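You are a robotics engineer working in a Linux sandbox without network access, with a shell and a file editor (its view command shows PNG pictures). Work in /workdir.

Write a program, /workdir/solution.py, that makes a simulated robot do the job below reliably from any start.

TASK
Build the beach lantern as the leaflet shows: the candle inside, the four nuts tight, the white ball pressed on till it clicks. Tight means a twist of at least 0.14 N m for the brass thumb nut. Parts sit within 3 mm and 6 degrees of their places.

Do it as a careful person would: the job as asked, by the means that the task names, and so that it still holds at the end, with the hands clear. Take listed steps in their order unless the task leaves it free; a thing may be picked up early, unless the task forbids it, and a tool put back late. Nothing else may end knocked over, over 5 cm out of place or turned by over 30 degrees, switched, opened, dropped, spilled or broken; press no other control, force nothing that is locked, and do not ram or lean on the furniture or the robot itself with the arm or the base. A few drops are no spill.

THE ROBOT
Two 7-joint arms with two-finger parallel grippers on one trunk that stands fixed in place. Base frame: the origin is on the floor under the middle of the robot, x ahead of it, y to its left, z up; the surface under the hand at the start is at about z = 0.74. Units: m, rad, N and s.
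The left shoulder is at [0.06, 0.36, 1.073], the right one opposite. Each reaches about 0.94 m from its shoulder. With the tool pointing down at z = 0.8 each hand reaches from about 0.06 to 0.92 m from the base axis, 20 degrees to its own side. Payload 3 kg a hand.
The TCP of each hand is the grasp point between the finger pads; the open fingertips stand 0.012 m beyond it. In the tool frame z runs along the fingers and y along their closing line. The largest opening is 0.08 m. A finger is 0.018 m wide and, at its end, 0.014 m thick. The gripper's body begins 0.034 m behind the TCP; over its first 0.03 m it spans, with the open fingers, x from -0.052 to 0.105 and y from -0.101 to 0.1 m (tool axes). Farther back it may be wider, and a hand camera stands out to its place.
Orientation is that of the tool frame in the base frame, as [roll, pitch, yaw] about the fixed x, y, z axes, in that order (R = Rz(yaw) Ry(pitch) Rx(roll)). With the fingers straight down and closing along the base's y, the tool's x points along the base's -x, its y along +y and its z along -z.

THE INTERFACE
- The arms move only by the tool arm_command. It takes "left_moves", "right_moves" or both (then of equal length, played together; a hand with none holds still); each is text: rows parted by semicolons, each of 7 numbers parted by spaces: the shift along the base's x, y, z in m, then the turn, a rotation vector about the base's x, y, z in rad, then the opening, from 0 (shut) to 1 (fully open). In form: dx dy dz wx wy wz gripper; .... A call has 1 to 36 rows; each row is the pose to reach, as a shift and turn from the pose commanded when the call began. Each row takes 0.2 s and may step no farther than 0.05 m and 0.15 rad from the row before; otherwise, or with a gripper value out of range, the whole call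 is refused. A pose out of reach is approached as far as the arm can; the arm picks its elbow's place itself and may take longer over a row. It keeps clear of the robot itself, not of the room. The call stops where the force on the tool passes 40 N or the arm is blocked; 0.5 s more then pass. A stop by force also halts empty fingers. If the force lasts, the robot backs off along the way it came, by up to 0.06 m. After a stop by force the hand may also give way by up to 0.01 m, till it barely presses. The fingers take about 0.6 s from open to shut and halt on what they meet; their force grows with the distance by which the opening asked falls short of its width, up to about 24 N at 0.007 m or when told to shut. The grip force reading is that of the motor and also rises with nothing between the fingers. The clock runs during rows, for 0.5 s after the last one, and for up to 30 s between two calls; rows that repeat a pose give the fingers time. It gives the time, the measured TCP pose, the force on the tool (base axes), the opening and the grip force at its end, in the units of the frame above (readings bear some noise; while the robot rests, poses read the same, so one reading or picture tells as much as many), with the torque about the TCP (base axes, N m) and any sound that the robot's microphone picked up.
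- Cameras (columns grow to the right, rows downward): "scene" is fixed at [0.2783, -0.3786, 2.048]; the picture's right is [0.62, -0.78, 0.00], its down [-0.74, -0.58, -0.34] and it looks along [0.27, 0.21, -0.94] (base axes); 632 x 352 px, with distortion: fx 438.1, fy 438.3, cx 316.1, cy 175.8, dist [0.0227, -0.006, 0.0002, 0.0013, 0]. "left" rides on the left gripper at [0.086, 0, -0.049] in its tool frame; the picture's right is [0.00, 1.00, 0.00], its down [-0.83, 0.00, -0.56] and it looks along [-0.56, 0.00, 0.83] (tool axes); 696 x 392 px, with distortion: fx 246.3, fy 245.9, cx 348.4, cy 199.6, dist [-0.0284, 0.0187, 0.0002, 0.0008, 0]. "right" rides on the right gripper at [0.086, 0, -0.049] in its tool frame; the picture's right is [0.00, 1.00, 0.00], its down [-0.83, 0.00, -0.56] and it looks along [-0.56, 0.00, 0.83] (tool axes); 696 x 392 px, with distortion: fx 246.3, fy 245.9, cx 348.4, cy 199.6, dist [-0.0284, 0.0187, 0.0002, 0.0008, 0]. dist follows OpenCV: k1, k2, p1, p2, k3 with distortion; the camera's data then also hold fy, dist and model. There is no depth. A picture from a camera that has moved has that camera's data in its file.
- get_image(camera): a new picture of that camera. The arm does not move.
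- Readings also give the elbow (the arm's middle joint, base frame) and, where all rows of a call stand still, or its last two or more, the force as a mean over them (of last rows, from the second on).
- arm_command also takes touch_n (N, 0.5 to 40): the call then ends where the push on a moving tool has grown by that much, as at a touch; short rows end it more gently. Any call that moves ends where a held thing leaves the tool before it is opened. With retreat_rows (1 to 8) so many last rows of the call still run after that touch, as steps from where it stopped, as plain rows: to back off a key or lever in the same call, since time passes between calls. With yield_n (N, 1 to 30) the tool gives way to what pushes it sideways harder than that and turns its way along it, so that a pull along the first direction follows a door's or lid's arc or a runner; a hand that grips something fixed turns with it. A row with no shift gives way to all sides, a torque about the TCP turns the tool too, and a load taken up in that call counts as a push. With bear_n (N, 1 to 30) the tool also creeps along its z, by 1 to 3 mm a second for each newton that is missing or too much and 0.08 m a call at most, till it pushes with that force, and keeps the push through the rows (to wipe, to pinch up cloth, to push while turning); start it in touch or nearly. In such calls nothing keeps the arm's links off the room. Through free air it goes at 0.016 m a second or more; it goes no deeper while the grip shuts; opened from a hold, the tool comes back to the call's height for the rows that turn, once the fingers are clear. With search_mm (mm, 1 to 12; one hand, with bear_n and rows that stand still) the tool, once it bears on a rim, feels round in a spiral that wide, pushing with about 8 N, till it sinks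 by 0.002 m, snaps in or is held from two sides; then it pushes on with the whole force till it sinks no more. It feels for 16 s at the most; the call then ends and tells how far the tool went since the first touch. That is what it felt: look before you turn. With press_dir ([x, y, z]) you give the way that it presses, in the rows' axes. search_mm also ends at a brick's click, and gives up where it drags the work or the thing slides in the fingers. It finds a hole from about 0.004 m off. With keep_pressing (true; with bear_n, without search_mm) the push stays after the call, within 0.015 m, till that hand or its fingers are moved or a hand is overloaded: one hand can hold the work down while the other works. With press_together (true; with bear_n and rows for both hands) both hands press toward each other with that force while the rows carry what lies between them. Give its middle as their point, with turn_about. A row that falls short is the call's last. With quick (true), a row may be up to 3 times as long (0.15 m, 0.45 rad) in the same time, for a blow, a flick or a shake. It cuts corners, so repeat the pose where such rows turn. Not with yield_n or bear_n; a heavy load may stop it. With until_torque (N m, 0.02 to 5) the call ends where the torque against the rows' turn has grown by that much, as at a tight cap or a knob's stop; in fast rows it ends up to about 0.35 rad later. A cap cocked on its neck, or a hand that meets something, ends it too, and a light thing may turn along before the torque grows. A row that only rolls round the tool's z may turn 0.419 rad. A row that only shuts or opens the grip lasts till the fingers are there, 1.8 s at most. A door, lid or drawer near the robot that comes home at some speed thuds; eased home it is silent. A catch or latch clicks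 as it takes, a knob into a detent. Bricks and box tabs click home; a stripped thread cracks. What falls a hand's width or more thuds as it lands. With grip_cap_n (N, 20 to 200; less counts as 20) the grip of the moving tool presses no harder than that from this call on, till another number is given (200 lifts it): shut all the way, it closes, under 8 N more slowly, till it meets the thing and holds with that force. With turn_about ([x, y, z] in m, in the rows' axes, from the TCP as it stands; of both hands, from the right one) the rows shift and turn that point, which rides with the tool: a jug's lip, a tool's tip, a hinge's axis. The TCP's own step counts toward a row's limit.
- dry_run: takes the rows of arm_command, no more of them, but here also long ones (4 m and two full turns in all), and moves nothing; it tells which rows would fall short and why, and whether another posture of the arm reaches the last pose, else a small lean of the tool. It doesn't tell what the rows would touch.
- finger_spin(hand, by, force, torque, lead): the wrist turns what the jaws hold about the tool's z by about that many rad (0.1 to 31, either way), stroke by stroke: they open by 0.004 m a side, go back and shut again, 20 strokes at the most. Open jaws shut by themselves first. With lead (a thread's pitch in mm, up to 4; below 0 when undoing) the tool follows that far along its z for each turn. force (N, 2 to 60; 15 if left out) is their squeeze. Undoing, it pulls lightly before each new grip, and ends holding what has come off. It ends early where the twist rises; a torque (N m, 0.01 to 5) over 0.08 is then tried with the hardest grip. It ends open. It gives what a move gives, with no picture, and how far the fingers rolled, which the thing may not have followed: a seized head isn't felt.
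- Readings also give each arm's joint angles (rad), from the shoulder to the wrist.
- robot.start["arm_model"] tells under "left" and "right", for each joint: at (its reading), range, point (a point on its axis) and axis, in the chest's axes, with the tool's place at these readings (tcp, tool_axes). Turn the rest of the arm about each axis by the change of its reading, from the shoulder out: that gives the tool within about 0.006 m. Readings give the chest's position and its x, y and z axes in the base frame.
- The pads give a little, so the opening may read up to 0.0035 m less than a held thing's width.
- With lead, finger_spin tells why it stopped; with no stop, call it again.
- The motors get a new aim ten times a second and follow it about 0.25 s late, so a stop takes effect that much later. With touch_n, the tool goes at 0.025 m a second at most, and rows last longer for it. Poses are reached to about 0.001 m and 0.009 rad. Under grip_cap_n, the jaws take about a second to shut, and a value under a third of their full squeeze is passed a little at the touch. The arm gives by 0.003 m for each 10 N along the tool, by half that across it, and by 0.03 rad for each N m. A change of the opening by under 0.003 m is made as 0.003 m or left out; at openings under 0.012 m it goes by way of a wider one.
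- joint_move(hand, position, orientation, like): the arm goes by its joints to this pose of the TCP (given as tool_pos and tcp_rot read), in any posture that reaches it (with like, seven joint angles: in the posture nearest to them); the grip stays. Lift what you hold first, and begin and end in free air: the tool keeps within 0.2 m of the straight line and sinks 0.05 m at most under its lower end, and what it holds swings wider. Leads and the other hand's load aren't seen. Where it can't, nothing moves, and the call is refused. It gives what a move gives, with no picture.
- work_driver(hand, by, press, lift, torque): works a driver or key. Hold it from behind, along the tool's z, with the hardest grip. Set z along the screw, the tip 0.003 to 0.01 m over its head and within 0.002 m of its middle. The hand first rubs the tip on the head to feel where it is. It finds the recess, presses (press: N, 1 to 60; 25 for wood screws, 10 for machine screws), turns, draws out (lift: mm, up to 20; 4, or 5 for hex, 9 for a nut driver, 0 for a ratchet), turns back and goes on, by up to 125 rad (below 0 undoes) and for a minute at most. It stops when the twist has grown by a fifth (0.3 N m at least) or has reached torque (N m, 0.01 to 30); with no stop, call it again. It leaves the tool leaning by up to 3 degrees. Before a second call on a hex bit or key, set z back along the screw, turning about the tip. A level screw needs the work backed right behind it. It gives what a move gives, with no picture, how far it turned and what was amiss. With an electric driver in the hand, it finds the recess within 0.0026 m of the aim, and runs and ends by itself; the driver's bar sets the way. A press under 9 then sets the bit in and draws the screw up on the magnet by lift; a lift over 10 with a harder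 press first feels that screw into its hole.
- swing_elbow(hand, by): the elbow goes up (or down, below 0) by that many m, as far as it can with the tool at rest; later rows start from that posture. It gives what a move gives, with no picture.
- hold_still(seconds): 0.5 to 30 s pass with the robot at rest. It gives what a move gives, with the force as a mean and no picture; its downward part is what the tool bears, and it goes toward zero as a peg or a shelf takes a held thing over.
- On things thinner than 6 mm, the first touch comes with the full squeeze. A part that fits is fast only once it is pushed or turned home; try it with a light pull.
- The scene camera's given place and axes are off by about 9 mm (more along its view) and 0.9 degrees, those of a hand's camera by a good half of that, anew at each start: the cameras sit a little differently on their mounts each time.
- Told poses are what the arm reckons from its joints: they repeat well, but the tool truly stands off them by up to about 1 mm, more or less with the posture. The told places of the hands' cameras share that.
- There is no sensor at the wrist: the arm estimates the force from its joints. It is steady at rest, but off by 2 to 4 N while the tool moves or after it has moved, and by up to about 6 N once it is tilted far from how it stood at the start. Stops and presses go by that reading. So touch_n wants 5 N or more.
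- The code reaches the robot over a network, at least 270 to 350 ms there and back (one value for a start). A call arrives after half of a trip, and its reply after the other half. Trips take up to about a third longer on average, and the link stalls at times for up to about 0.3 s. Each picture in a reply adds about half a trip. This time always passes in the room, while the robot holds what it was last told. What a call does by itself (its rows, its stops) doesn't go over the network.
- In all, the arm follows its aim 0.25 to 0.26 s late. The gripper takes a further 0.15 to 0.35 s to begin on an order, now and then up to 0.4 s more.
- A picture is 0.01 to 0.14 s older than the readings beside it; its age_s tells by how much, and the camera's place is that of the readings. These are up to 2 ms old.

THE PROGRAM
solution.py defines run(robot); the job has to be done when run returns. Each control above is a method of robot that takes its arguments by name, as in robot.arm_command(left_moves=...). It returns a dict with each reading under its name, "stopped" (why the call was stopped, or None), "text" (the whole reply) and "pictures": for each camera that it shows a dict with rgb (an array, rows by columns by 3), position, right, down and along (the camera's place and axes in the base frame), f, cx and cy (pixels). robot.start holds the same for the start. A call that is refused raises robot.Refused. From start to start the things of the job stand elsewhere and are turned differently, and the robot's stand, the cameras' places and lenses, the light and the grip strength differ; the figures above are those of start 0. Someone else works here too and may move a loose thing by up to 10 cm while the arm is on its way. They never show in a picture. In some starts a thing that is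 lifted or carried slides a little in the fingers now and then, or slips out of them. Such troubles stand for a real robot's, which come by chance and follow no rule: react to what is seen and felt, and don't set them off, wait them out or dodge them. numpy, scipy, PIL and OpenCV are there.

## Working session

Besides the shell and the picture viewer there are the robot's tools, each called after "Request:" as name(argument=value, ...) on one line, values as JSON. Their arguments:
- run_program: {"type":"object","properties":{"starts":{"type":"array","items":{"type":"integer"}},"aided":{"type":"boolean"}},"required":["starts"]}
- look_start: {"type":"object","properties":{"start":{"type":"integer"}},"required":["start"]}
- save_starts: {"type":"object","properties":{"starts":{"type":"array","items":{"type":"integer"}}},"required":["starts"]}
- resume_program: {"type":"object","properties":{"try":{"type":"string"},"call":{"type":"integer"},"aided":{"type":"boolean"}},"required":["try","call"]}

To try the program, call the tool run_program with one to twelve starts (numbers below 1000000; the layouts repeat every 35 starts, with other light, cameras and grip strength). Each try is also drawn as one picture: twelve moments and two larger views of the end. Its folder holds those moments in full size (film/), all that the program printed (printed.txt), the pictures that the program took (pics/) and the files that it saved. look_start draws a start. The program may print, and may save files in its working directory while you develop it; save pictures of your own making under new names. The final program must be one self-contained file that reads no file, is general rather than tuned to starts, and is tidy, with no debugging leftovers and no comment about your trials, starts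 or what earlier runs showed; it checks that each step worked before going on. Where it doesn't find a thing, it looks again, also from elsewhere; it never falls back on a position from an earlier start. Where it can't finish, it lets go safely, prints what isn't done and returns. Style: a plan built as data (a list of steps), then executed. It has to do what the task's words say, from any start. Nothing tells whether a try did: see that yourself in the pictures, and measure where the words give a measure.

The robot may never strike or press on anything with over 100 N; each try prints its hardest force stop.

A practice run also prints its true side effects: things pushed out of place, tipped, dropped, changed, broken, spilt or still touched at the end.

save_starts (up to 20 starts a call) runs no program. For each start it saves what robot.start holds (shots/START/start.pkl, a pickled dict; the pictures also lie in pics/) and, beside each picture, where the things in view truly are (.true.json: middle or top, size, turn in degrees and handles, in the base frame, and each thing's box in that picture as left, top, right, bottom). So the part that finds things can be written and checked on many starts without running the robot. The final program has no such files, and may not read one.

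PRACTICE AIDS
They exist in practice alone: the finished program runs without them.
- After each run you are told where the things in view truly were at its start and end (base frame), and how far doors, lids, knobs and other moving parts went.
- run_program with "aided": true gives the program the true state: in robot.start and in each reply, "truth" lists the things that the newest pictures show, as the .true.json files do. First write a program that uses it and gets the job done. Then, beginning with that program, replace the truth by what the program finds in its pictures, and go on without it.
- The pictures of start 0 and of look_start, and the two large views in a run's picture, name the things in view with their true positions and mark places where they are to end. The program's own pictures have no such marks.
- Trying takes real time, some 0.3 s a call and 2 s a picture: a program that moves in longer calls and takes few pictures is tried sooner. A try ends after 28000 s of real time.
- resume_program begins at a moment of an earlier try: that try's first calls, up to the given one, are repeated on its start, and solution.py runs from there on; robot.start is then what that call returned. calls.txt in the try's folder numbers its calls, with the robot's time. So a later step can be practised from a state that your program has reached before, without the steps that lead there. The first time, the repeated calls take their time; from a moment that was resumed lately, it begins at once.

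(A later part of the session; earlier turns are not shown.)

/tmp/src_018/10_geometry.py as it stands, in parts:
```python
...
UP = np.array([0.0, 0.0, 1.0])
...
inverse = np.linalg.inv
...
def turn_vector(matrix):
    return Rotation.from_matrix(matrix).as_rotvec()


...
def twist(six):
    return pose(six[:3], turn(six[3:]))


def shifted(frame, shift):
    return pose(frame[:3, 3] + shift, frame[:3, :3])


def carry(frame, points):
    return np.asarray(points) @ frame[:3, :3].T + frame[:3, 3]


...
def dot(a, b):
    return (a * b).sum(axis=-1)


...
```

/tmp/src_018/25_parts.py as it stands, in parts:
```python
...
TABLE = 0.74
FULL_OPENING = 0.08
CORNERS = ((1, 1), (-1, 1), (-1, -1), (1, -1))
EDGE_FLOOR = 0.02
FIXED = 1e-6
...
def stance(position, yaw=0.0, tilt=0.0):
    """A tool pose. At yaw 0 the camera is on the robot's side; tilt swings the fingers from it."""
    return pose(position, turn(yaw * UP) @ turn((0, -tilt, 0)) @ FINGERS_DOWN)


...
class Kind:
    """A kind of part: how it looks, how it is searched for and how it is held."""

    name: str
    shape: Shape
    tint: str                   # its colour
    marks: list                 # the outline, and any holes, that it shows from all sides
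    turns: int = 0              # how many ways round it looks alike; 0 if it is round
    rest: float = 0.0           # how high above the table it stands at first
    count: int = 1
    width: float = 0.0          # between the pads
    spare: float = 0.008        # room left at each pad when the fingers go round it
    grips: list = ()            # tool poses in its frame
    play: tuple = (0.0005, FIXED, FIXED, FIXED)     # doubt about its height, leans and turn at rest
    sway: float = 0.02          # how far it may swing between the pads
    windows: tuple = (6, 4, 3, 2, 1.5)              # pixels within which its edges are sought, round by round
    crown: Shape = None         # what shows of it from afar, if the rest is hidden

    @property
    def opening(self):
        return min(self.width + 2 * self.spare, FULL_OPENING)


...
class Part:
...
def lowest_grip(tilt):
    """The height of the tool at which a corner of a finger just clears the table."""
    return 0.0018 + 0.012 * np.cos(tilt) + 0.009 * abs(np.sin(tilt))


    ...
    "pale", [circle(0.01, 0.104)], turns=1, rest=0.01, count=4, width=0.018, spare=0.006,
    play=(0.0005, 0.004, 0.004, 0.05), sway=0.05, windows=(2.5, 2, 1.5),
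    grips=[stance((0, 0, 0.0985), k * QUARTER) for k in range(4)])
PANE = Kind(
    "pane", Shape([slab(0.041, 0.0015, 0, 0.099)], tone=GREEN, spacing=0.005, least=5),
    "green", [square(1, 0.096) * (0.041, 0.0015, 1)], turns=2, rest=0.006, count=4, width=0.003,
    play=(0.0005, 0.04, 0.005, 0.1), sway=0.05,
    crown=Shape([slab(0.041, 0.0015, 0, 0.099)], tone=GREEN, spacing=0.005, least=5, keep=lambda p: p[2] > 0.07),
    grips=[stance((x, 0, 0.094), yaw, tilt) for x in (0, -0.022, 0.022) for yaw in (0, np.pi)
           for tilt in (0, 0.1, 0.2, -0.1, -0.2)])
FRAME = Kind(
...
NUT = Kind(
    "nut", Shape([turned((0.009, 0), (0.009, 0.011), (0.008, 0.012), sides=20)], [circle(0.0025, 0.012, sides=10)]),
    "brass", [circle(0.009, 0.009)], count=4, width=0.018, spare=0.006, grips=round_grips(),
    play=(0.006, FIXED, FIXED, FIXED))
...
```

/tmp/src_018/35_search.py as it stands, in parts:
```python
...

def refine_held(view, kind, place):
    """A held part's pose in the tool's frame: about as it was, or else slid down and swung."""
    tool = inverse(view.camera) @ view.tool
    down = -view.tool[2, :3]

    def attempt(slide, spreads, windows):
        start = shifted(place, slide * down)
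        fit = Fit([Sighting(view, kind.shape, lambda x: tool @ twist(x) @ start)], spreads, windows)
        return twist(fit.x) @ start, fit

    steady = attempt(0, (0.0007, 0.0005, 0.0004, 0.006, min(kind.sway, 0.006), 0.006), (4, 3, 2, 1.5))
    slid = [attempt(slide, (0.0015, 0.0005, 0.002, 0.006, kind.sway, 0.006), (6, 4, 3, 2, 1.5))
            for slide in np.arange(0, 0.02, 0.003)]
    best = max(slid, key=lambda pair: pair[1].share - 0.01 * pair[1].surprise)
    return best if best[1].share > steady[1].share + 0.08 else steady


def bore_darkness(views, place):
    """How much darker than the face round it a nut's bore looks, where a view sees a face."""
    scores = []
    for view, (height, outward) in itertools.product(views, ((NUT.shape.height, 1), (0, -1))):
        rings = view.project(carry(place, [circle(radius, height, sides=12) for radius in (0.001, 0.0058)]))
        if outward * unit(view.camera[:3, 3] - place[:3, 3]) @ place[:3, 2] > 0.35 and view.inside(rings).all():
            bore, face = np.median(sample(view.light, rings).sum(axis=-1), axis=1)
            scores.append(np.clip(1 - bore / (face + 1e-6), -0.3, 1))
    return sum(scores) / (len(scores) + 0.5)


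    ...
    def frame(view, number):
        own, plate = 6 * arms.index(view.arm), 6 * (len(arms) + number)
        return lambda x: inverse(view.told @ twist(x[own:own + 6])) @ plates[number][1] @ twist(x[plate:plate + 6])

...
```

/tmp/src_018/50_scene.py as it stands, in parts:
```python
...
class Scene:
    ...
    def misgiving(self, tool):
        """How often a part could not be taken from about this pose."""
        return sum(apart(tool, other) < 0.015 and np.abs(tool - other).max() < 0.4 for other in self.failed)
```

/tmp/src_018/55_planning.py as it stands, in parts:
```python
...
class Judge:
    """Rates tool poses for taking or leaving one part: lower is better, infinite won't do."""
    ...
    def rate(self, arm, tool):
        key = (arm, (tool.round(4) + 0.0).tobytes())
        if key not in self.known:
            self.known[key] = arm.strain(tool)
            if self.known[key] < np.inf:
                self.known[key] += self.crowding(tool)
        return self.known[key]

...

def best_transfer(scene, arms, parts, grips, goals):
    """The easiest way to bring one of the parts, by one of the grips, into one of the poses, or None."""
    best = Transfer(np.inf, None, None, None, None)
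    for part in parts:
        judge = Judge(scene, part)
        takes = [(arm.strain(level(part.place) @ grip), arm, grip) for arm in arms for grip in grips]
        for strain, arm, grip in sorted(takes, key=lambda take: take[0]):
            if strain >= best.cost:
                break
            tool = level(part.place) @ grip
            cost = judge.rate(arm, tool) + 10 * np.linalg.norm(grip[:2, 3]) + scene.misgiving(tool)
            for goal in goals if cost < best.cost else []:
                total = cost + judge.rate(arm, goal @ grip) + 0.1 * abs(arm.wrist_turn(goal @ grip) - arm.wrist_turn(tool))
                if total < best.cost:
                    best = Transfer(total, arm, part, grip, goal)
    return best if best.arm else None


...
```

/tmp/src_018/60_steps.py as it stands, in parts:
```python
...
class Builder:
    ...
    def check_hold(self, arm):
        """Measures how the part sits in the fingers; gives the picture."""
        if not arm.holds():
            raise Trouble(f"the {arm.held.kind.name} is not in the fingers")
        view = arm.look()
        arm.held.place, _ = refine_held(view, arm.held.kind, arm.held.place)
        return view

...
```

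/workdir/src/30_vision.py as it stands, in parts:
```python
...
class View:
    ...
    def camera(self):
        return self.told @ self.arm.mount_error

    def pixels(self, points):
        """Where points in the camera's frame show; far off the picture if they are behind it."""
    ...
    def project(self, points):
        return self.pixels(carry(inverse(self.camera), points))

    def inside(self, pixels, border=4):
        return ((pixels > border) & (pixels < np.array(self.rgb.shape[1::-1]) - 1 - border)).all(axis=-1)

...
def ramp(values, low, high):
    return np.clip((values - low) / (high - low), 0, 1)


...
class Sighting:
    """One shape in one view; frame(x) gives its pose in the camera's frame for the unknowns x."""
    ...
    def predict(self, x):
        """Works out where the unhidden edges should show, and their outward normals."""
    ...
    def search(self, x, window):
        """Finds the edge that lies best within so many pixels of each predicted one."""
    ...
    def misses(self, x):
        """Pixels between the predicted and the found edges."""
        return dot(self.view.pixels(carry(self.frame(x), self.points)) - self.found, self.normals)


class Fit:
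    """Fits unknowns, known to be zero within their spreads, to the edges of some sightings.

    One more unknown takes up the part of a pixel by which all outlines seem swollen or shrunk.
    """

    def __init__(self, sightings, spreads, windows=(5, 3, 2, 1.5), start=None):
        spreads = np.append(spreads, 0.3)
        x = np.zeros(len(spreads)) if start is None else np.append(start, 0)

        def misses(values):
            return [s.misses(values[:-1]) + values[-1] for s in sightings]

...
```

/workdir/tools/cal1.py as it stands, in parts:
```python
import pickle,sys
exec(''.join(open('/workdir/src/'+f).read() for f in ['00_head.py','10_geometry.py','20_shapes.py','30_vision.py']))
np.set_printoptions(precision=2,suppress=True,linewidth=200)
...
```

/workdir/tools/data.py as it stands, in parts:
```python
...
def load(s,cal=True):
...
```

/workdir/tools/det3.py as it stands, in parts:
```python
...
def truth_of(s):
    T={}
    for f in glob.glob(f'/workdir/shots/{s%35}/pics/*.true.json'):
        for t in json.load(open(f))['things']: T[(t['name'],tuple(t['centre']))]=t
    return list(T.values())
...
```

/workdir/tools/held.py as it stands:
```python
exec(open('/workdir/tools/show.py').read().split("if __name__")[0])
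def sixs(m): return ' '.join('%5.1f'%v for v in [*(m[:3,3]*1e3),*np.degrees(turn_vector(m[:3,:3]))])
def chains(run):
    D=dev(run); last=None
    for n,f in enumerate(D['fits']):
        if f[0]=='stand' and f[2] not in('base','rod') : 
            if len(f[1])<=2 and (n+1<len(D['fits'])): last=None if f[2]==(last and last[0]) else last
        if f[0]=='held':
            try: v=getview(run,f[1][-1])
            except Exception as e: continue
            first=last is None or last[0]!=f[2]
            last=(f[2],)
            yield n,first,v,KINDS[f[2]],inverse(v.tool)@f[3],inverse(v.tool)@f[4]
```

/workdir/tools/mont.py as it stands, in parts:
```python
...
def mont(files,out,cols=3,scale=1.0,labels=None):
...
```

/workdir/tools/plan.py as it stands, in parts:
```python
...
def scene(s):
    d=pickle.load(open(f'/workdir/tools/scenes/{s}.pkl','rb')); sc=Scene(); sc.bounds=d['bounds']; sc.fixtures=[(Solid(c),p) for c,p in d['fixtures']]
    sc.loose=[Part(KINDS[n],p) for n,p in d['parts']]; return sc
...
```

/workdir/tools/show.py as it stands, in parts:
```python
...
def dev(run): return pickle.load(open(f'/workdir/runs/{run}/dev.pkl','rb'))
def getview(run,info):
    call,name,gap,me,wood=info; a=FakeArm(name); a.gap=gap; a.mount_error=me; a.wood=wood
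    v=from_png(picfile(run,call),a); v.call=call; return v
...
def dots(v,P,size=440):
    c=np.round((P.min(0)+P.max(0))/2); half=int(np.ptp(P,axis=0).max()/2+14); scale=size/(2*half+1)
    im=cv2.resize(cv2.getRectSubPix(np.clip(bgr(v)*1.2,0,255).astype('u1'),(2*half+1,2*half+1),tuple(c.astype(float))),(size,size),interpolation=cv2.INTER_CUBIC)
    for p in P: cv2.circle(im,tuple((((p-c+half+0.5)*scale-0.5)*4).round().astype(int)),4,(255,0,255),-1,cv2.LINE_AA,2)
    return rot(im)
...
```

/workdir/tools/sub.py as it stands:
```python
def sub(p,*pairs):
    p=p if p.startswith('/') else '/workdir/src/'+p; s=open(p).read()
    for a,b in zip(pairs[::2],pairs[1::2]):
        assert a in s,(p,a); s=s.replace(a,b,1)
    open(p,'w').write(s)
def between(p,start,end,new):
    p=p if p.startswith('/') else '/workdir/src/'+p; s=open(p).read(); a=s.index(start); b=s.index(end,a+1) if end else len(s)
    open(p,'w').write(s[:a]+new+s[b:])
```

```bash
cd /workdir; cat > /tmp/e.py <<'E'
exec(open('/workdir/tools/sub.py').read())
between('35_search.py','def refine_held','def bore_darkness','''def refine_held(view, kind, place):
    """A held part's pose in the tool's frame: about as it was, or else slid down and swung."""
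    tool = inverse(view.camera) @ view.tool
    down = -view.tool[2, :3]

    def attempt(start, spreads, windows):
        sighting = Sighting(view, kind.shape, lambda x: tool @ twist(x) @ start)
        fit = Fit([sighting], spreads, windows)
        return sighting.crosswise_support(fit.x) - 0.01 * fit.surprise, twist(fit.x) @ start

    options = [attempt(place, (0.0007, 0.0005, 0.0004, 0.006, min(kind.sway, 0.006), 0.006), (4, 3, 2, 1.5))]
    for slide, swing in itertools.product(np.arange(-0.003, 0.02, 0.003), kind.swings):
        start = twist((0, 0, 0, 0, swing, 0)) @ shifted(place, slide * down)
        if carry(start, kind.shape.wire)[:, 2].min() < FINGER_TIP - 0.001:
            score, found = attempt(start, (0.0015, 0.0005, 0.002, 0.006, kind.sway, 0.006), (6, 4, 3, 2, 1.5))
            options.append((score - 0.05 - 3 * abs(slide) - 0.4 * abs(swing), found))
    return max(options, key=lambda option: option[0])[1]


''')
sub('30_vision.py','''        return dot(self.view.pixels(carry(self.frame(x), self.points)) - self.found, self.normals)
''','''        return dot(self.view.pixels(carry(self.frame(x), self.points)) - self.found, self.normals)

    def crosswise_support(self, x):
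        """How clearly those edges show that run across the picture; they tell how high a part is."""
        weight = self.normals[:, 1] ** 2
        return weight @ (ramp(self.contrast, 0, 0.15) * (np.abs(self.misses(x)) < 1.2)) / (weight.sum() + 1e-6)
''')
sub('25_parts.py','FULL_OPENING = 0.08\n','FULL_OPENING = 0.08\nFINGER_TIP = 0.012\n',
'    sway: float = 0.02          # how far it may swing between the pads\n','    sway: float = 0.02          # how far it may swing between the pads\n    swings: tuple = (0,)        # the farther swings from which it is sought there\n',
'play=(0.0005, 0.004, 0.004, 0.05), sway=0.05,','play=(0.0005, 0.004, 0.004, 0.05),',
'play=(0.0005, 0.04, 0.005, 0.1), sway=0.05,','play=(0.0005, 0.04, 0.005, 0.1), sway=0.04, swings=np.arange(-4, 5) * 0.07,',
'return 0.0018 + 0.012 * np.cos(tilt)','return 0.0018 + FINGER_TIP * np.cos(tilt)')
sub('60_steps.py','arm.held.place, _ = refine_held','arm.held.place = refine_held')
E
python3 /tmp/e.py
cat > /tmp/t.py <<'E'
exec(open('/workdir/tools/held.py').read())
rng=np.random.default_rng(0); import time
def d(m): return np.array([m[0,3]*1e3,m[2,3]*1e3,np.degrees(turn_vector(m[:3,:3])[1])])
from collections import defaultdict
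R=defaultdict(list)
for run in sys.argv[1:]:
  for n,first,v,K,p0,p1 in chains(run):
    if not first: continue
    t=time.time(); ref=refine_held(v,K,p0); t=time.time()-t
    e=d(ref@inverse(p0))
    if abs(e[1])>1.5 or abs(e[2])>1.2: print(run,n,K.name,e.round(1),'%.1fs'%t)
    for k in range(3):
        sl=rng.uniform(0.002,0.009); sw=rng.uniform(-.25,.25)*(K is PANE)*(k>0)
        bel=shifted(twist((0,0,0,0,-sw,0))@ref,-sl*(-v.tool[2,:3]))
        out=refine_held(v,K,bel); err=np.linalg.norm((out-ref)[:3,3])*1e3
        R[K.name].append(err)
        if err>2: print('   miss',run,n,K.name,'%.1f %.2f'%(sl*1e3,sw),d(out@inverse(ref)).round(1))
for k,v in R.items(): print(k,len(v),np.percentile(v,[50,80,95]).round(1))
E
python3 /tmp/t.py 018_start64 018_start35 018_start40 011_start30 011_start3
```

```text
   miss 018_start64 35 post 2.2 -0.00 [ 0.6 -2.2  0.3]
018_start64 259 pane [ 0.   5.1 -0.1] 0.8s
018_start64 268 pane [ 0.3  3.6 -0.1] 0.8s
   miss 018_start64 268 pane 3.6 -0.22 [ 2.7 15.6 21.4]
   miss 018_start35 26 post 5.5 -0.00 [ 0.  -2.1  0.7]
   miss 018_start35 26 post 6.3 0.00 [ 0.2 -3.8  1.2]
   miss 018_start35 44 post 4.9 0.00 [ 0.1 -3.4  1. ]
   miss 018_start35 44 post 7.0 0.00 [-0.  -3.2  1. ]
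   miss 018_start35 44 post 2.8 0.00 [-0.1 -3.2  1. ]
   miss 018_start35 62 pane 5.4 -0.13 [ 0.5  1.  25.1]
   miss 018_start35 71 pane 5.1 0.22 [ -0.2  -8.8 -12.1]
   miss 018_start35 80 pane 6.3 -0.24 [-1.  -5.9 26.8]
   miss 018_start35 80 pane 7.0 -0.24 [-1.1 -6.7 26.9]
   miss 018_start35 89 pane 8.5 -0.22 [-2.5 -7.6 28.6]
   miss 018_start35 89 pane 7.9 -0.22 [-2.3 -7.3 28.4]
018_start40 23 post [ 0.  -1.6 -0. ] 0.1s
   miss 018_start40 32 post 3.0 0.00 [ 0.7 -2.9  0.4]
   miss 018_start40 59 pane 4.2 -0.16 [-1.7 -6.7 25.9]
   miss 018_start40 59 pane 6.7 -0.15 [-1.5 -6.4 25.7]
018_start40 68 pane [ 0.7  7.3 -0.4] 0.8s
   miss 018_start40 68 pane 8.7 -0.21 [-2.2 -8.4 23.5]
   miss 018_start40 86 pane 8.4 -0.19 [ -2.9 -10.8  27.6]
   miss 011_start30 61 pane 4.7 -0.21 [-1.4 -4.5 23.9]
   miss 011_start30 77 pane 6.0 0.16 [-0.7 -6.2 -9.3]
011_start30 85 top frame [ 0.1  2.5 -0. ] 0.1s
   miss 011_start3 5 cup 4.8 0.00 [ 1.3 -1.2  1.2]
   miss 011_start3 61 pane 7.9 0.00 [-2.9 -9.2 16.5]
   miss 011_start3 61 pane 6.8 0.21 [  0.5  -8.3 -22.7]
   miss 011_start3 61 pane 7.8 -0.16 [ 0.   4.1 10. ]
011_start3 70 pane [0.1 6.4 0.2] 0.8s
   miss 011_start3 78 pane 4.3 0.25 [-0.2 -6.9 -9.1]
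011_start3 118 nut [-0.7  3.2  0.1] 0.1s
cup 15 [0.4 0.7 2. ]
candle 15 [0.2 0.4 0.5]
post 60 [0.4 0.8 3.6]
pane 60 [ 0.4 28.3 44.9]
top frame 12 [0.3 0.7 0.8]
nut 45 [0.3 0.5 0.7]
hood 9 [0.2 0.3 0.3]
ball 6 [0.4 0.5 0.5]
```

```bash
cd /workdir; cat > /tmp/e.py <<'E'
exec(open('/workdir/tools/sub.py').read())
sub('35_search.py','''    options = [attempt(place,''','''    middle = Part(kind, place).middle
    lever = np.cross(middle, down)[1]
    swings = np.sign(lever) * np.arange(0, 0.3, 0.07) if abs(lever) > 0.012 else [0]
    options = [attempt(place,''','kind.swings):','swings):','- 0.4 * abs(swing)','- 0.8 * abs(swing)')
sub('25_parts.py','    swings: tuple = (0,)        # the farther swings from which it is sought there\n','',' swings=np.arange(-4, 5) * 0.07,','',
'''    grips=[stance((x, 0, 0.094), yaw, tilt) for x in (0, -0.022, 0.022) for yaw in (0, np.pi)
''','''    grips=[stance((x, 0, z), yaw, tilt) for x in (0, -0.022, 0.022) for z in (0.09, 0.094) for yaw in (0, np.pi)
''')
sub('55_planning.py','''cost = judge.rate(arm, tool) + 10 * np.linalg.norm(grip[:2, 3]) + scene.misgiving(tool)''',
'''cost = judge.rate(arm, tool) + 40 * (leverage(part.kind, grip) - least) + scene.misgiving(tool)''',
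'''        judge = Judge(scene, part)
        takes =''','''        judge = Judge(scene, part)
        least = min(leverage(part.kind, grip) for grip in grips)
        takes =''',
'''def best_transfer(''','''def leverage(kind, grip):
    """How far from the part's middle a grip holds it; a shift aside counts extra."""
    return np.linalg.norm(grip[:3, 3] - kind.shape.height / 2 * UP) + 0.25 * np.linalg.norm(grip[:2, 3])


def best_transfer(''')
E
python3 /tmp/e.py; sed -i 's/sw=rng.uniform(-.25,.25)\*(K is PANE)\*(k>0)/lever=np.cross(Part(K,ref).middle,-v.tool[2,:3])[1]; sw=rng.uniform(0,.2)*np.sign(lever)*(abs(lever)>0.012)*(k>0)/' /tmp/t.py; python3 /tmp/t.py 018_start64 018_start35 018_start40 011_start30 011_start3 011_start4 011_start16| grep -v "miss.*post"; cat tools/plan.py
```

```text
018_start64 259 pane [ 0.   5.1 -0.1] 0.1s
018_start64 268 pane [ 0.3  3.6 -0.1] 0.1s
018_start40 23 post [ 0.  -1.6 -0. ] 0.1s
018_start40 68 pane [ 0.7  7.3 -0.4] 0.1s
011_start30 85 top frame [ 0.1  2.5 -0. ] 0.1s
   miss 011_start3 5 cup 4.8 0.00 [ 1.3 -1.2  1.2]
011_start3 70 pane [0.1 6.4 0.2] 0.1s
011_start3 118 nut [-0.7  3.2  0.1] 0.1s
011_start16 53 pane [1.  3.7 9.7] 0.4s
011_start16 61 pane [0.9 3.5 9.1] 0.4s
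   miss 011_start16 70 pane 6.7 0.00 [1.2 3.  9.5]
   miss 011_start16 70 pane 6.4 0.18 [ 0.1 -3.7 -9.3]
   miss 011_start16 78 pane 2.9 0.00 [0.9 3.2 9.4]
   miss 011_start16 78 pane 5.7 0.03 [1.2 2.9 9.3]
   miss 011_start16 78 pane 7.7 0.00 [0.7 3.3 9.5]
cup 21 [0.3 0.6 2. ]
candle 21 [0.2 0.5 1.1]
post 84 [0.3 0.7 3.2]
pane 84 [ 0.3  0.5 14.7]
top frame 18 [0.1 0.4 0.8]
nut 57 [0.3 0.6 0.8]
hood 12 [0.2 0.4 0.4]
ball 6 [0.4 0.5 0.5]
"""plan.py [layouts]: the real Builder with ideal arms on the saved scenes"""
exec(open('/workdir/tools/data.py').read())
KINDS={k.name:k for k in (BASE,CUP,CANDLE,POST,PANE,FRAME,NUT,HOOD,BALL)}
class R:
    start={f'{h}_{k}':v for h in('left','right') for k,v in (('tool_pos',[0.38,0.38 if h=='left' else -0.38,1.05]),('tcp_rot',[np.pi,0,np.pi]),('finger_gap',0.08),('elbow',[0,0,0]))}
OUT=[]
def _play(s,poses,**o):
    worst=max(s.stretch(p) for p in poses)
    if worst>0.715: OUT.append('STRETCH%.2f'%worst)
    s.tool=s.reading=poses[-1]; return False
class FV:
    def __init__(s,arm): s.tool=arm.tool; s.arm=arm
Arm.play=_play; Arm.look=lambda s:FV(s); Arm.holds=lambda s:s.held is not None; Arm.lift_elbow=lambda s:None
def _spin(s,a): return (0.1,True)
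Arm.spin=_spin
Builder.confirm=lambda *a:None; Builder.check_hold=lambda s,arm:None; Builder.sight_seat=lambda s,v,seat:s.scene.origin@seat.place
Builder.follow_lantern=lambda *a:0; Scene.shows_filled=lambda *a:True; Scene.identify=lambda *a:None
_pick=Builder.pick
def pick(s,t):
    if t.cost>2.2 or VERB: OUT.append('%s %s%.1f/%.0f'%(t.part.kind.name[-4:],t.arm.name[0],t.cost,1e3*Judge(s.scene,t.part).clutter.room(HAND_BODY,t.part.settled@t.grip)))
    s.last=t; _pick(s,t)
Builder.pick=pick
_move=Builder.move
def move(s,p,spots):
    if p.kind is not BASE: OUT.append('move %s %.2f,%.2f'%(p.kind.name[-4:],*p.place[:2,3]))
    else: OUT.append('site %.2f,%.2f'%tuple(spots[0][:2,3]))
    _move(s,p,spots)
Builder.move=move
_su=Builder.stand_up
def su(s,p):
    _su(s,p); g=s.last.goal; OUT.append('right %.0f>%.0f'%(np.degrees(np.arccos(abs(p.place[2,2]))),np.degrees(np.arccos(min(1,abs(g[2,2]))))))
    s.scene.loose.append(Part(NUT,upright(*g[:2,3],TABLE)))
Builder.stand_up=su
_ph=Builder.press_home
def ph(s,seat):
    try: _ph(s,seat)
    except Trouble as e:
        if 'click' not in str(e): raise
Builder.press_home=ph
VERB=os.environ.get('V')
def scene(s):
    d=pickle.load(open(f'/workdir/tools/scenes/{s}.pkl','rb')); sc=Scene(); sc.bounds=d['bounds']; sc.fixtures=[(Solid(c),p) for c,p in d['fixtures']]
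    sc.loose=[Part(KINDS[n],p) for n,p in d['parts']]; return sc
def job(s):
    t0=time.time(); OUT.clear(); b=Builder(R); b.scene=scene(s)
    for name,action,*args in plan()[1:]:
        try: action(b,*args)
        except Trouble as e:
            OUT.append('FAIL %s: %s %s'%(name,e,[p.place[:2,3] for p in b.scene.of_kind(args[0].kind)] if args else '')); break
    return '%d %s %.0fs'%(s,'|'.join(OUT),time.time()-t0)
if __name__=='__main__':
    import multiprocessing as mp
    for r in mp.Pool(2).imap(job,[int(a) for a in sys.argv[1:]] or [s for s in range(35) if os.path.exists(f'/workdir/tools/scenes/{s}.pkl')]): print(r,flush=True)
```

```bash
cd /workdir; cat > /tmp/t2.py <<'E'
exec(open('/workdir/tools/held.py').read())
ims=[]
for n,first,v,K,p0,p1 in chains('011_start16'):
    if first and n in (53,70):
        print(sixs(p0))
        for pl in (p1,refine_held(v,K,p0) if n==53 else twist((0.001,0,0.003,0,np.radians(9.5),0))@p1):
            s=Sighting(v,K.shape,lambda x:inverse(v.camera)@v.tool@pl); s.search(None,1.5); w=s.normals[:,1]**2
            print(n,np.c_[s.points[w>.5][:,[0,2]]*1e3,s.contrast[w>.5],s.misses(None)[w>.5]][::2].round(2).tolist())
            ims.append(dots(v,s.predict(None),640))
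mont(ims,'/workdir/view/a.png',2,0.75,['a','b','c','d'])
E
python3 /tmp/t2.py
```

```text
-22.0   0.0  94.0 180.0  -0.0   0.0
53 [[41.0, 0.0, 0.03, 0.08], [41.0, 0.0, 0.04, 0.02], [41.0, 0.0, 0.03, -0.08], [41.0, 99.0, 0.1, -0.02], [41.0, 99.0, 0.11, -0.02]]
53 [[41.0, 0.0, 0.11, 0.17], [41.0, 0.0, 0.1, -0.01], [41.0, 0.0, 0.09, -0.47], [41.0, 99.0, 0.1, -0.05], [41.0, 99.0, 0.11, 0.04]]
-22.0   0.0  94.0 180.0  -0.0  -0.0
70 [[41.0, 0.0, 0.03, -0.01], [41.0, 0.0, 0.05, -0.13], [41.0, 0.0, 0.04, -0.12], [41.0, 99.0, 0.1, -0.02], [41.0, 99.0, 0.11, -0.11]]
70 [[41.0, 0.0, 0.09, -0.59], [41.0, 0.0, 0.1, -0.27], [41.0, 0.0, 0.08, -0.51], [41.0, 99.0, 0.1, -0.44], [41.0, 99.0, 0.1, -0.54]]
```

View /workdir/view/a.png

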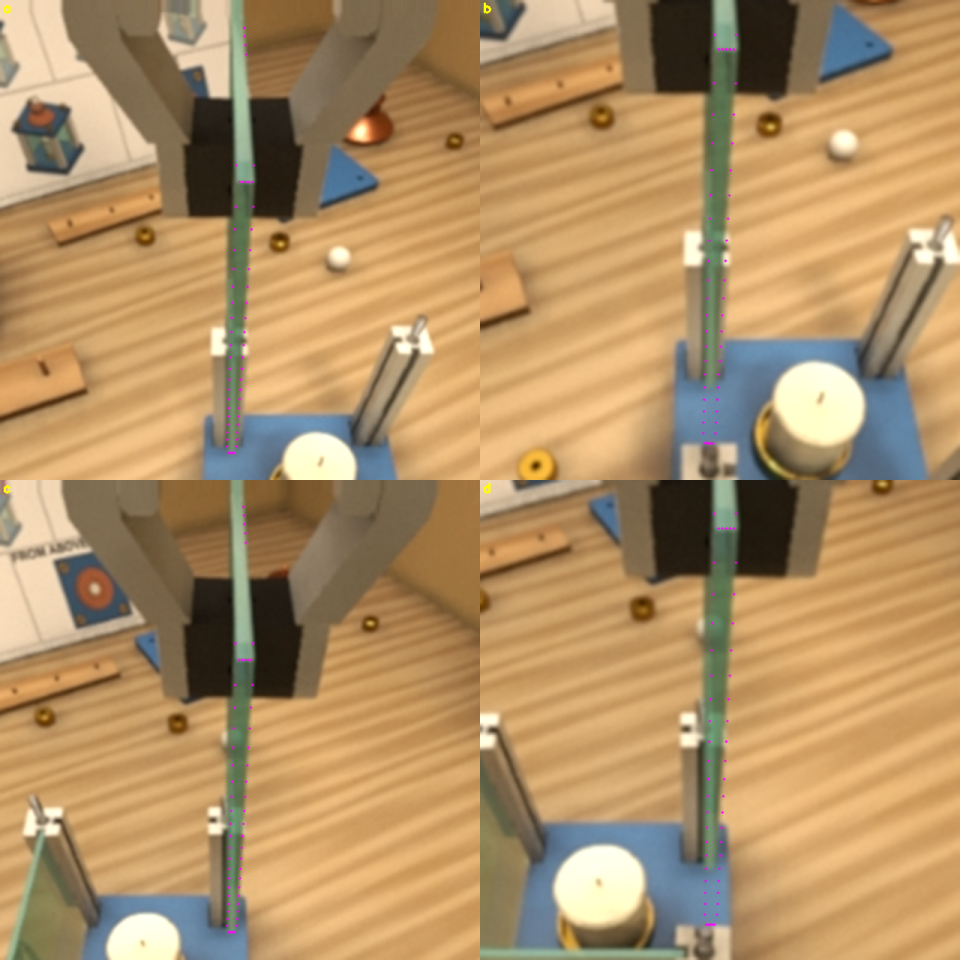

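```bash
cd /workdir; cat > /tmp/e.py <<'E'
exec(open('/workdir/tools/sub.py').read())
sub('35_search.py','return sighting.crosswise_support(fit.x) - 0.01 * fit.surprise,','return sighting.support(fit.x) - 0.01 * fit.surprise,','- 0.8 * abs(swing)','- abs(swing)')
between('30_vision.py','    def crosswise_support','\n\nclass Fit','''    def support(self, x):
        """How clearly the edges show; the few that run across the picture count as much as all together."""
        clear = ramp(self.contrast, 0, 0.15) * (np.abs(self.misses(x)) < 1.2)
        crosswise = self.normals[:, 1] ** 2
        return clear @ crosswise / (crosswise.sum() + 1e-6) + clear.sum() / max(1, len(clear))
''')
E
python3 /tmp/e.py;  python3 /tmp/t.py 018_start64 018_start35 018_start40 011_start30 011_start3 011_start4 011_start16
```

```text
   miss 018_start64 35 post 2.2 0.00 [ 0.6 -2.2  0.3]
018_start64 259 pane [ 0.   5.1 -0.1] 0.1s
018_start64 268 pane [ 0.3  3.6 -0.1] 0.1s
   miss 018_start35 26 post 5.5 0.00 [ 0.  -2.1  0.7]
   miss 018_start35 26 post 6.3 0.00 [ 0.2 -3.8  1.2]
018_start35 44 post [-0.1 -3.2  0.9] 0.1s
   miss 018_start40 14 candle 8.2 0.00 [ 2.2 -3.5 -0.1]
   miss 018_start40 14 candle 4.4 0.00 [ 2.1 -3.3 -0.2]
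018_start40 23 post [ 0.  -1.6 -0. ] 0.1s
   miss 018_start40 32 post 3.0 -0.00 [ 0.7 -2.9  0.4]
018_start40 68 pane [ 0.7  7.3 -0.4] 0.1s
011_start30 85 top frame [ 0.1  2.5 -0. ] 0.1s
   miss 011_start3 5 cup 4.8 0.00 [ 1.3 -1.2  1.2]
   miss 011_start3 5 cup 6.1 0.00 [ 1.2 -1.2  1.1]
011_start3 70 pane [0.1 6.4 0.2] 0.1s
011_start3 118 nut [-0.7  3.2  0.1] 0.1s
cup 21 [0.2 0.5 2. ]
candle 21 [0.2 0.4 3.9]
post 84 [0.2 0.5 1.4]
pane 84 [0.4 0.8 1. ]
top frame 18 [0.1 0.4 0.7]
nut 57 [0.3 0.6 0.9]
hood 12 [0.1 0.2 0.3]
ball 6 [0.4 0.5 0.5]
```

```bash
cd /workdir; sed -i 's/itertools.product(np.arange(-0.003, 0.02, 0.003), swings)/itertools.product(np.arange(0, 0.02, 0.003), swings)/' src/35_search.py; cat tools/det3.py; ls tools/scenes | wc -l; ls shots | tr '\n' ' '; cat exp/nut.py | head -30
```

```text
"""det3.py [RUN ...]: identify() on the first survey of dev runs, against the truth"""
exec(open('/workdir/tools/show.py').read().split("if __name__")[0])
NAMES={BASE:'lantern base',FRAME:'top frame',POST:'grooved post',PANE:'sea-glass pane',HOOD:'copper hood',CANDLE:'cream votive candle',CUP:'brass candle cup',NUT:'brass thumb nut',BALL:'ball'}
def truth_of(s):
    T={}
    for f in glob.glob(f'/workdir/shots/{s%35}/pics/*.true.json'):
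        for t in json.load(open(f))['things']: T[(t['name'],tuple(t['centre']))]=t
    return list(T.values())
def views_of(run):
    if '_' not in run:
        s=int(run); V,arms,truth=load(s,False); sv=[v for v in V if v.tag=='survey']
        for a in arms.values(): a.wood=unit(np.median([v.wood for v in sv if v.arm is a],axis=0))
        calibrate(V,[(K,candidates(sv,K,((0.3,1.0),(-0.6,0.36)))[0][1]) for K in(BASE,FRAME)]); return s,V,truth
    s=int(run.split('start')[1]); return s,[getview(run,i) for i in dev(run)['surveys'][0]],truth_of(s)
def job(run):
    s,V,truth=views_of(run); t0=time.time()
    sc=Scene(); sc.furnish(V); sc.identify(V); sc.add_racks(); out=[]
    for K,n in NAMES.items():
        T=[tp(truth,n,k) for k in range(sum(t['name']==n for t in truth))]; P=[p.place for p in sc.of_kind(K)]; E=[];Y=[]
        for t in T:
            if not P: break
            p=min(P,key=lambda p:apart(t,p)); c=carry(p,[0,0,K.shape.height/2])
            E.append(np.linalg.norm(c[:2]-t[:2,3])*1e3 if K is not NUT else np.linalg.norm(p[:3,3]-t[:3,3])*1e3)
            if K.turns: Y.append(abs(np.degrees(wrapped(yaw_of(p)-yaw_of(t),2*np.pi/(1 if K is POST else K.turns)))))
        e,y=max(E or [0]),max(Y or [0])
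        if K is NUT:
            e=max(min(np.linalg.norm(p.middle-t['centre']) for p in sc.of_kind(K)) for t in truth if t['name']==n)*1e3
            out+=['tilt %.0f at %s'%(np.degrees(np.arccos(p.place[2,2])),p.middle) for p in sc.of_kind(K) if not p.stands]
        if len(P)!=K.count or e>2.5 or y>4: out.append('%s%s %.1f%s'%(K.name[-5:],'' if len(P)==K.count else ' ONLY %d'%len(P),e,' y%d'%y if Y else ''))
    pickle.dump(dict(bounds=sc.bounds,fixtures=[(so.corners,p) for so,p in sc.fixtures],parts=[(p.kind.name,p.place) for p in sc.loose]),open(f'/workdir/tools/scenes/{s%35}.pkl','wb'))
    return '%s %s %s %.0fs'%(run,'|'.join(out),'ball %s leaf %s fx %d'%([p.place[:2,3] for p in sc.of_kind(BALL)],sc.fixtures[0][1][:2,3],len(sc.fixtures)),time.time()-t0)
if __name__=='__main__':
    import multiprocessing as mp
    for r in mp.Pool(2).imap(job,sys.argv[1:] or [str(s) for s in SETS]+['011_start3','011_start16']): print(r,flush=True)
34
0 1 10 11 12 13 14 15 16 17 18 19 2 20 21 22 23 24 25 26 27 28 29 3 30 31 32 33 34 4 5 6 7 8 9 
def _screw(self, seat):
    arm, way = self.fetch(seat)
    seated = self.line_up(arm, seat, way)
    arm.feel(seated, step=0.0015)
    def tell(tag):
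        arm.look()
        T = DEV.get("truth") or []
        T = T if isinstance(T, list) else T.get("things", T)
        if not DEV.get("shown"): DEV["shown"] = 1; log(str([t for t in T if "nut" in t["name"]])[:900])
        out = []
        for t in T:
            n = t.get("name", "")
            p = t.get("centre")
            if "base" in n or ("nut" in n and p[2] > 0.8) or "frame" in n:
                out.append("%s %s %s" % (n[-5:], mm(p), (t.get("yaw"), t.get("tilt"))))
        log(tag, "|", "; ".join(out), "| E", arm.reply[arm.name + "_elbow"], "q", arm.reply[arm.name + "_joint angles"], "M", arm.reply[arm.name + "_moment"])
    def spin(**k):
        arm.note(self.robot.finger_spin(hand=arm.name, lead=0.8, **k)); arm.tool = arm.reading @ arm.bias
        tell(str(k))
        return arm.reply["stopped"]
    tell("touch")
    for _ in range(5):
        if spin(by=15, torque=0.05): break
    for t in (0.08, 0.1, 0.14, 0.2, 0.25, 0.3, 0.4):
        spin(by=0.8, torque=t)
    self.leave(arm, seat)
    tell("left")
PLAN[13] = (PLAN[13][0], _screw, PLAN[13][2])
```

```bash
cd /workdir; python3 tools/det3.py 018_start64; cat > /tmp/t.py <<'E'
exec(open('/workdir/tools/det3.py').read().split("if __name__")[0])
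for s in range(35):
    T=[t for t in truth_of(s) if 'nut' in t['name']]
    d=pickle.load(open(f'/workdir/tools/scenes/{s}.pkl','rb'))
    P=[p for n,p in d['parts'] if n=='nut']
    odd=[t for t in T if abs(t['foot_top_z'][0]-0.74)>0.0006 or abs(t['foot_top_z'][1]-0.752)>0.0006]
    print(s,len(T),' '.join('%.1f'%((p[2,3]-.74)*1e3)+('' if p[2,2]>.99 else '/%.0fdeg'%np.degrees(np.arccos(p[2,2]))) for p in P),[(t['centre'],t['foot_top_z'],{k:v for k,v in t.items() if k in('tilt','up','size','yaw')}) for t in odd] or '')
print(T[0])
E
python3 /tmp/t.py
```

```text
018_start64  ball [array([ 0.645, -0.046])] leaf [ 0.845 -0.1  ] fx 6 14sTraceback (most recent call last):
  File "/tmp/t.py", line 1, in <module>
    exec(open('/workdir/tools/det3.py').read().split("if __name__")[0])
    ~~~~^^^^^^^^^^^^^^^^^^^^^^^^^^^^^^^^^^^^^^^^^^^^^^^^^^^^^^^^^^^^^^^
  File "<string>", line 2
    exec(open('/workdir/tools/show.py').read().split("
                                                     ^
SyntaxError: unterminated string literal (detected at line 2)
```

```bash
cd /workdir; sed -i '1s/.*/exec(open("\/workdir\/tools\/det3.py").read().rsplit("if __name__",1)[0])/' /tmp/t.py; python3 /tmp/t.py
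```

```text
0 3 1.4 0.8 1.4 0.1 
1 3 0.6 0.5 0.8 -0.3 
2 3 0.2 0.5 -0.5 -0.1 
3 3 0.1 0.2 0.6 -0.2 
4 3 0.3 0.1 0.4 0.0 
5 3 -0.1 0.4 8.5/89deg 0.8 [([0.86, -0.035, 0.749], [0.737, 0.761], {'size': [0.019, 0.018, 0.012], 'yaw': 80.0, 'tilt': 90})]
6 3 0.7 -0.1 0.0 0.3 
7 3 0.4 -0.3 7.9 0.4 [([0.828, -0.09, 0.754], [0.748, 0.76], {'size': [0.019, 0.018, 0.012], 'yaw': 91.0, 'tilt': 0})]
8 3 0.4 0.7 0.3 8.3 [([0.804, -0.115, 0.754], [0.748, 0.76], {'size': [0.019, 0.018, 0.012], 'yaw': 68.0, 'tilt': 0})]
9 3 0.1 1.6 8.7 0.3 [([0.867, -0.124, 0.754], [0.748, 0.76], {'size': [0.019, 0.018, 0.012], 'yaw': -86.0, 'tilt': 0})]
10 3 1.0 -0.2 0.1 -0.1 
11 3 -0.2 -0.4 0.1 0.2 
12 3 5.2/31deg 1.2 0.5 0.3 [([0.731, -0.157, 0.75], [0.739, 0.761], {'size': [0.019, 0.018, 0.012], 'yaw': -126.0, 'tilt': 31})]
13 3 -0.1 -0.1 -0.1 -0.1 
14 3 0.2 0.2 0.2 0.1 
15 3 1.0 1.1 0.3 0.3 
16 3 0.0 0.3 0.5 0.5 
17 3 0.5 0.5 -0.3 0.5 
18 3 0.4 0.0 5.3/30deg -0.3 [([0.726, -0.311, 0.75], [0.74, 0.76], {'size': [0.019, 0.018, 0.012], 'yaw': 168.0, 'tilt': 31})]
19 3 -0.0 0.3 -0.4 0.6 
20 3 0.4 -0.4 -0.1 0.1 
21 3 0.1 0.3 0.4 -0.3 
22 3 0.4 0.1 -0.1 1.8 
23 3 0.8 -1.0 0.8 5.3/32deg [([0.78, -0.243, 0.75], [0.738, 0.762], {'size': [0.019, 0.018, 0.012], 'yaw': 22.0, 'tilt': 33})]
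24 3 0.2 0.3 1.2 1.7 
25 3 0.7 0.3 0.3 8.4 
26 3 -0.1 -0.5 -0.1 -0.5 
27 3 0.1 -0.2 -0.1 -0.2 
28 3 0.3 0.5 -0.0 0.6/12deg 
29 3 0.8 0.6 0.5 0.4 
30 3 0.1 0.7 0.1 0.6 
31 3 -0.1 0.4 -0.2 8.5/89deg [([0.741, 0.061, 0.749], [0.736, 0.762], {'size': [0.019, 0.018, 0.012], 'yaw': -106.0, 'tilt': 90})]
32 3 -0.5 0.1 0.5 -0.1 
33 3 0.2 0.5 0.9 7.7 [([0.764, -0.026, 0.754], [0.748, 0.76], {'size': [0.019, 0.018, 0.012], 'yaw': 54.0, 'tilt': 0})]
34 3 0.2 4.2 0.5 0.9 
{'name': 'brass thumb nut', 'centre': [0.807, 0.115, 0.746], 'size': [0.019, 0.018, 0.012], 'yaw': 96.0, 'tilt': 0, 'foot_top_z': [0.74, 0.752], 'box': [229, 217, 239, 229]}
```

```bash
cd /workdir; cat > /tmp/t.py <<'E'
exec(open('/workdir/tools/held.py').read())
ims=[]
def crop(v,p,half=22):
    c=v.project(np.array(p)); return rot(cv2.resize(cv2.getRectSubPix(np.clip(bgr(v)*1.3,0,255).astype('u1'),(2*half+1,2*half+1),tuple(c)),(300,300),interpolation=cv2.INTER_CUBIC))
D=dev('018_start40')
for n in (138,140,142,144,127,103):
    f=D['fits'][n]; v=getview('018_start40',f[1][-1]); ims.append(crop(v,Part(NUT,f[4]).middle,45 if n<130 else 30))
for n in (104,128):
    f=D['fits'][n]; v=getview('018_start40',f[1][-1]); ims.append(crop(v,Part(NUT,f[4]).middle,45))
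for run,s in (('016_start28',28),('016_start34',34),('008_start22',22),('016_start24',24)):
    d=pickle.load(open(f'/workdir/tools/scenes/{s}.pkl','rb'))
    p=max([p for n,p in d['parts'] if n=='nut'],key=lambda p:abs(p[2,3]-.74)+1-p[2,2]); print(s,p[:3,3])
    V=load(s)[0] if run<'010' else [getview(run,i) for i in dev(run)['surveys'][0]]
    V=sorted([v for v in V if v.inside(v.project(p[:3,3]),30)],key=lambda v:np.linalg.norm(v.camera[:3,3]-p[:3,3]))
    ims.append(crop(V[0],p[:3,3],35))
mont(ims,'/workdir/view/a.png',4,1.0,[str(k) for k in range(len(ims))])
E
python3 /tmp/t.py
```

```text
28 [ 0.608 -0.156  0.741]
34 [0.815 0.234 0.744]
22 [0.882 0.237 0.742]
24 [0.685 0.22  0.742]
```

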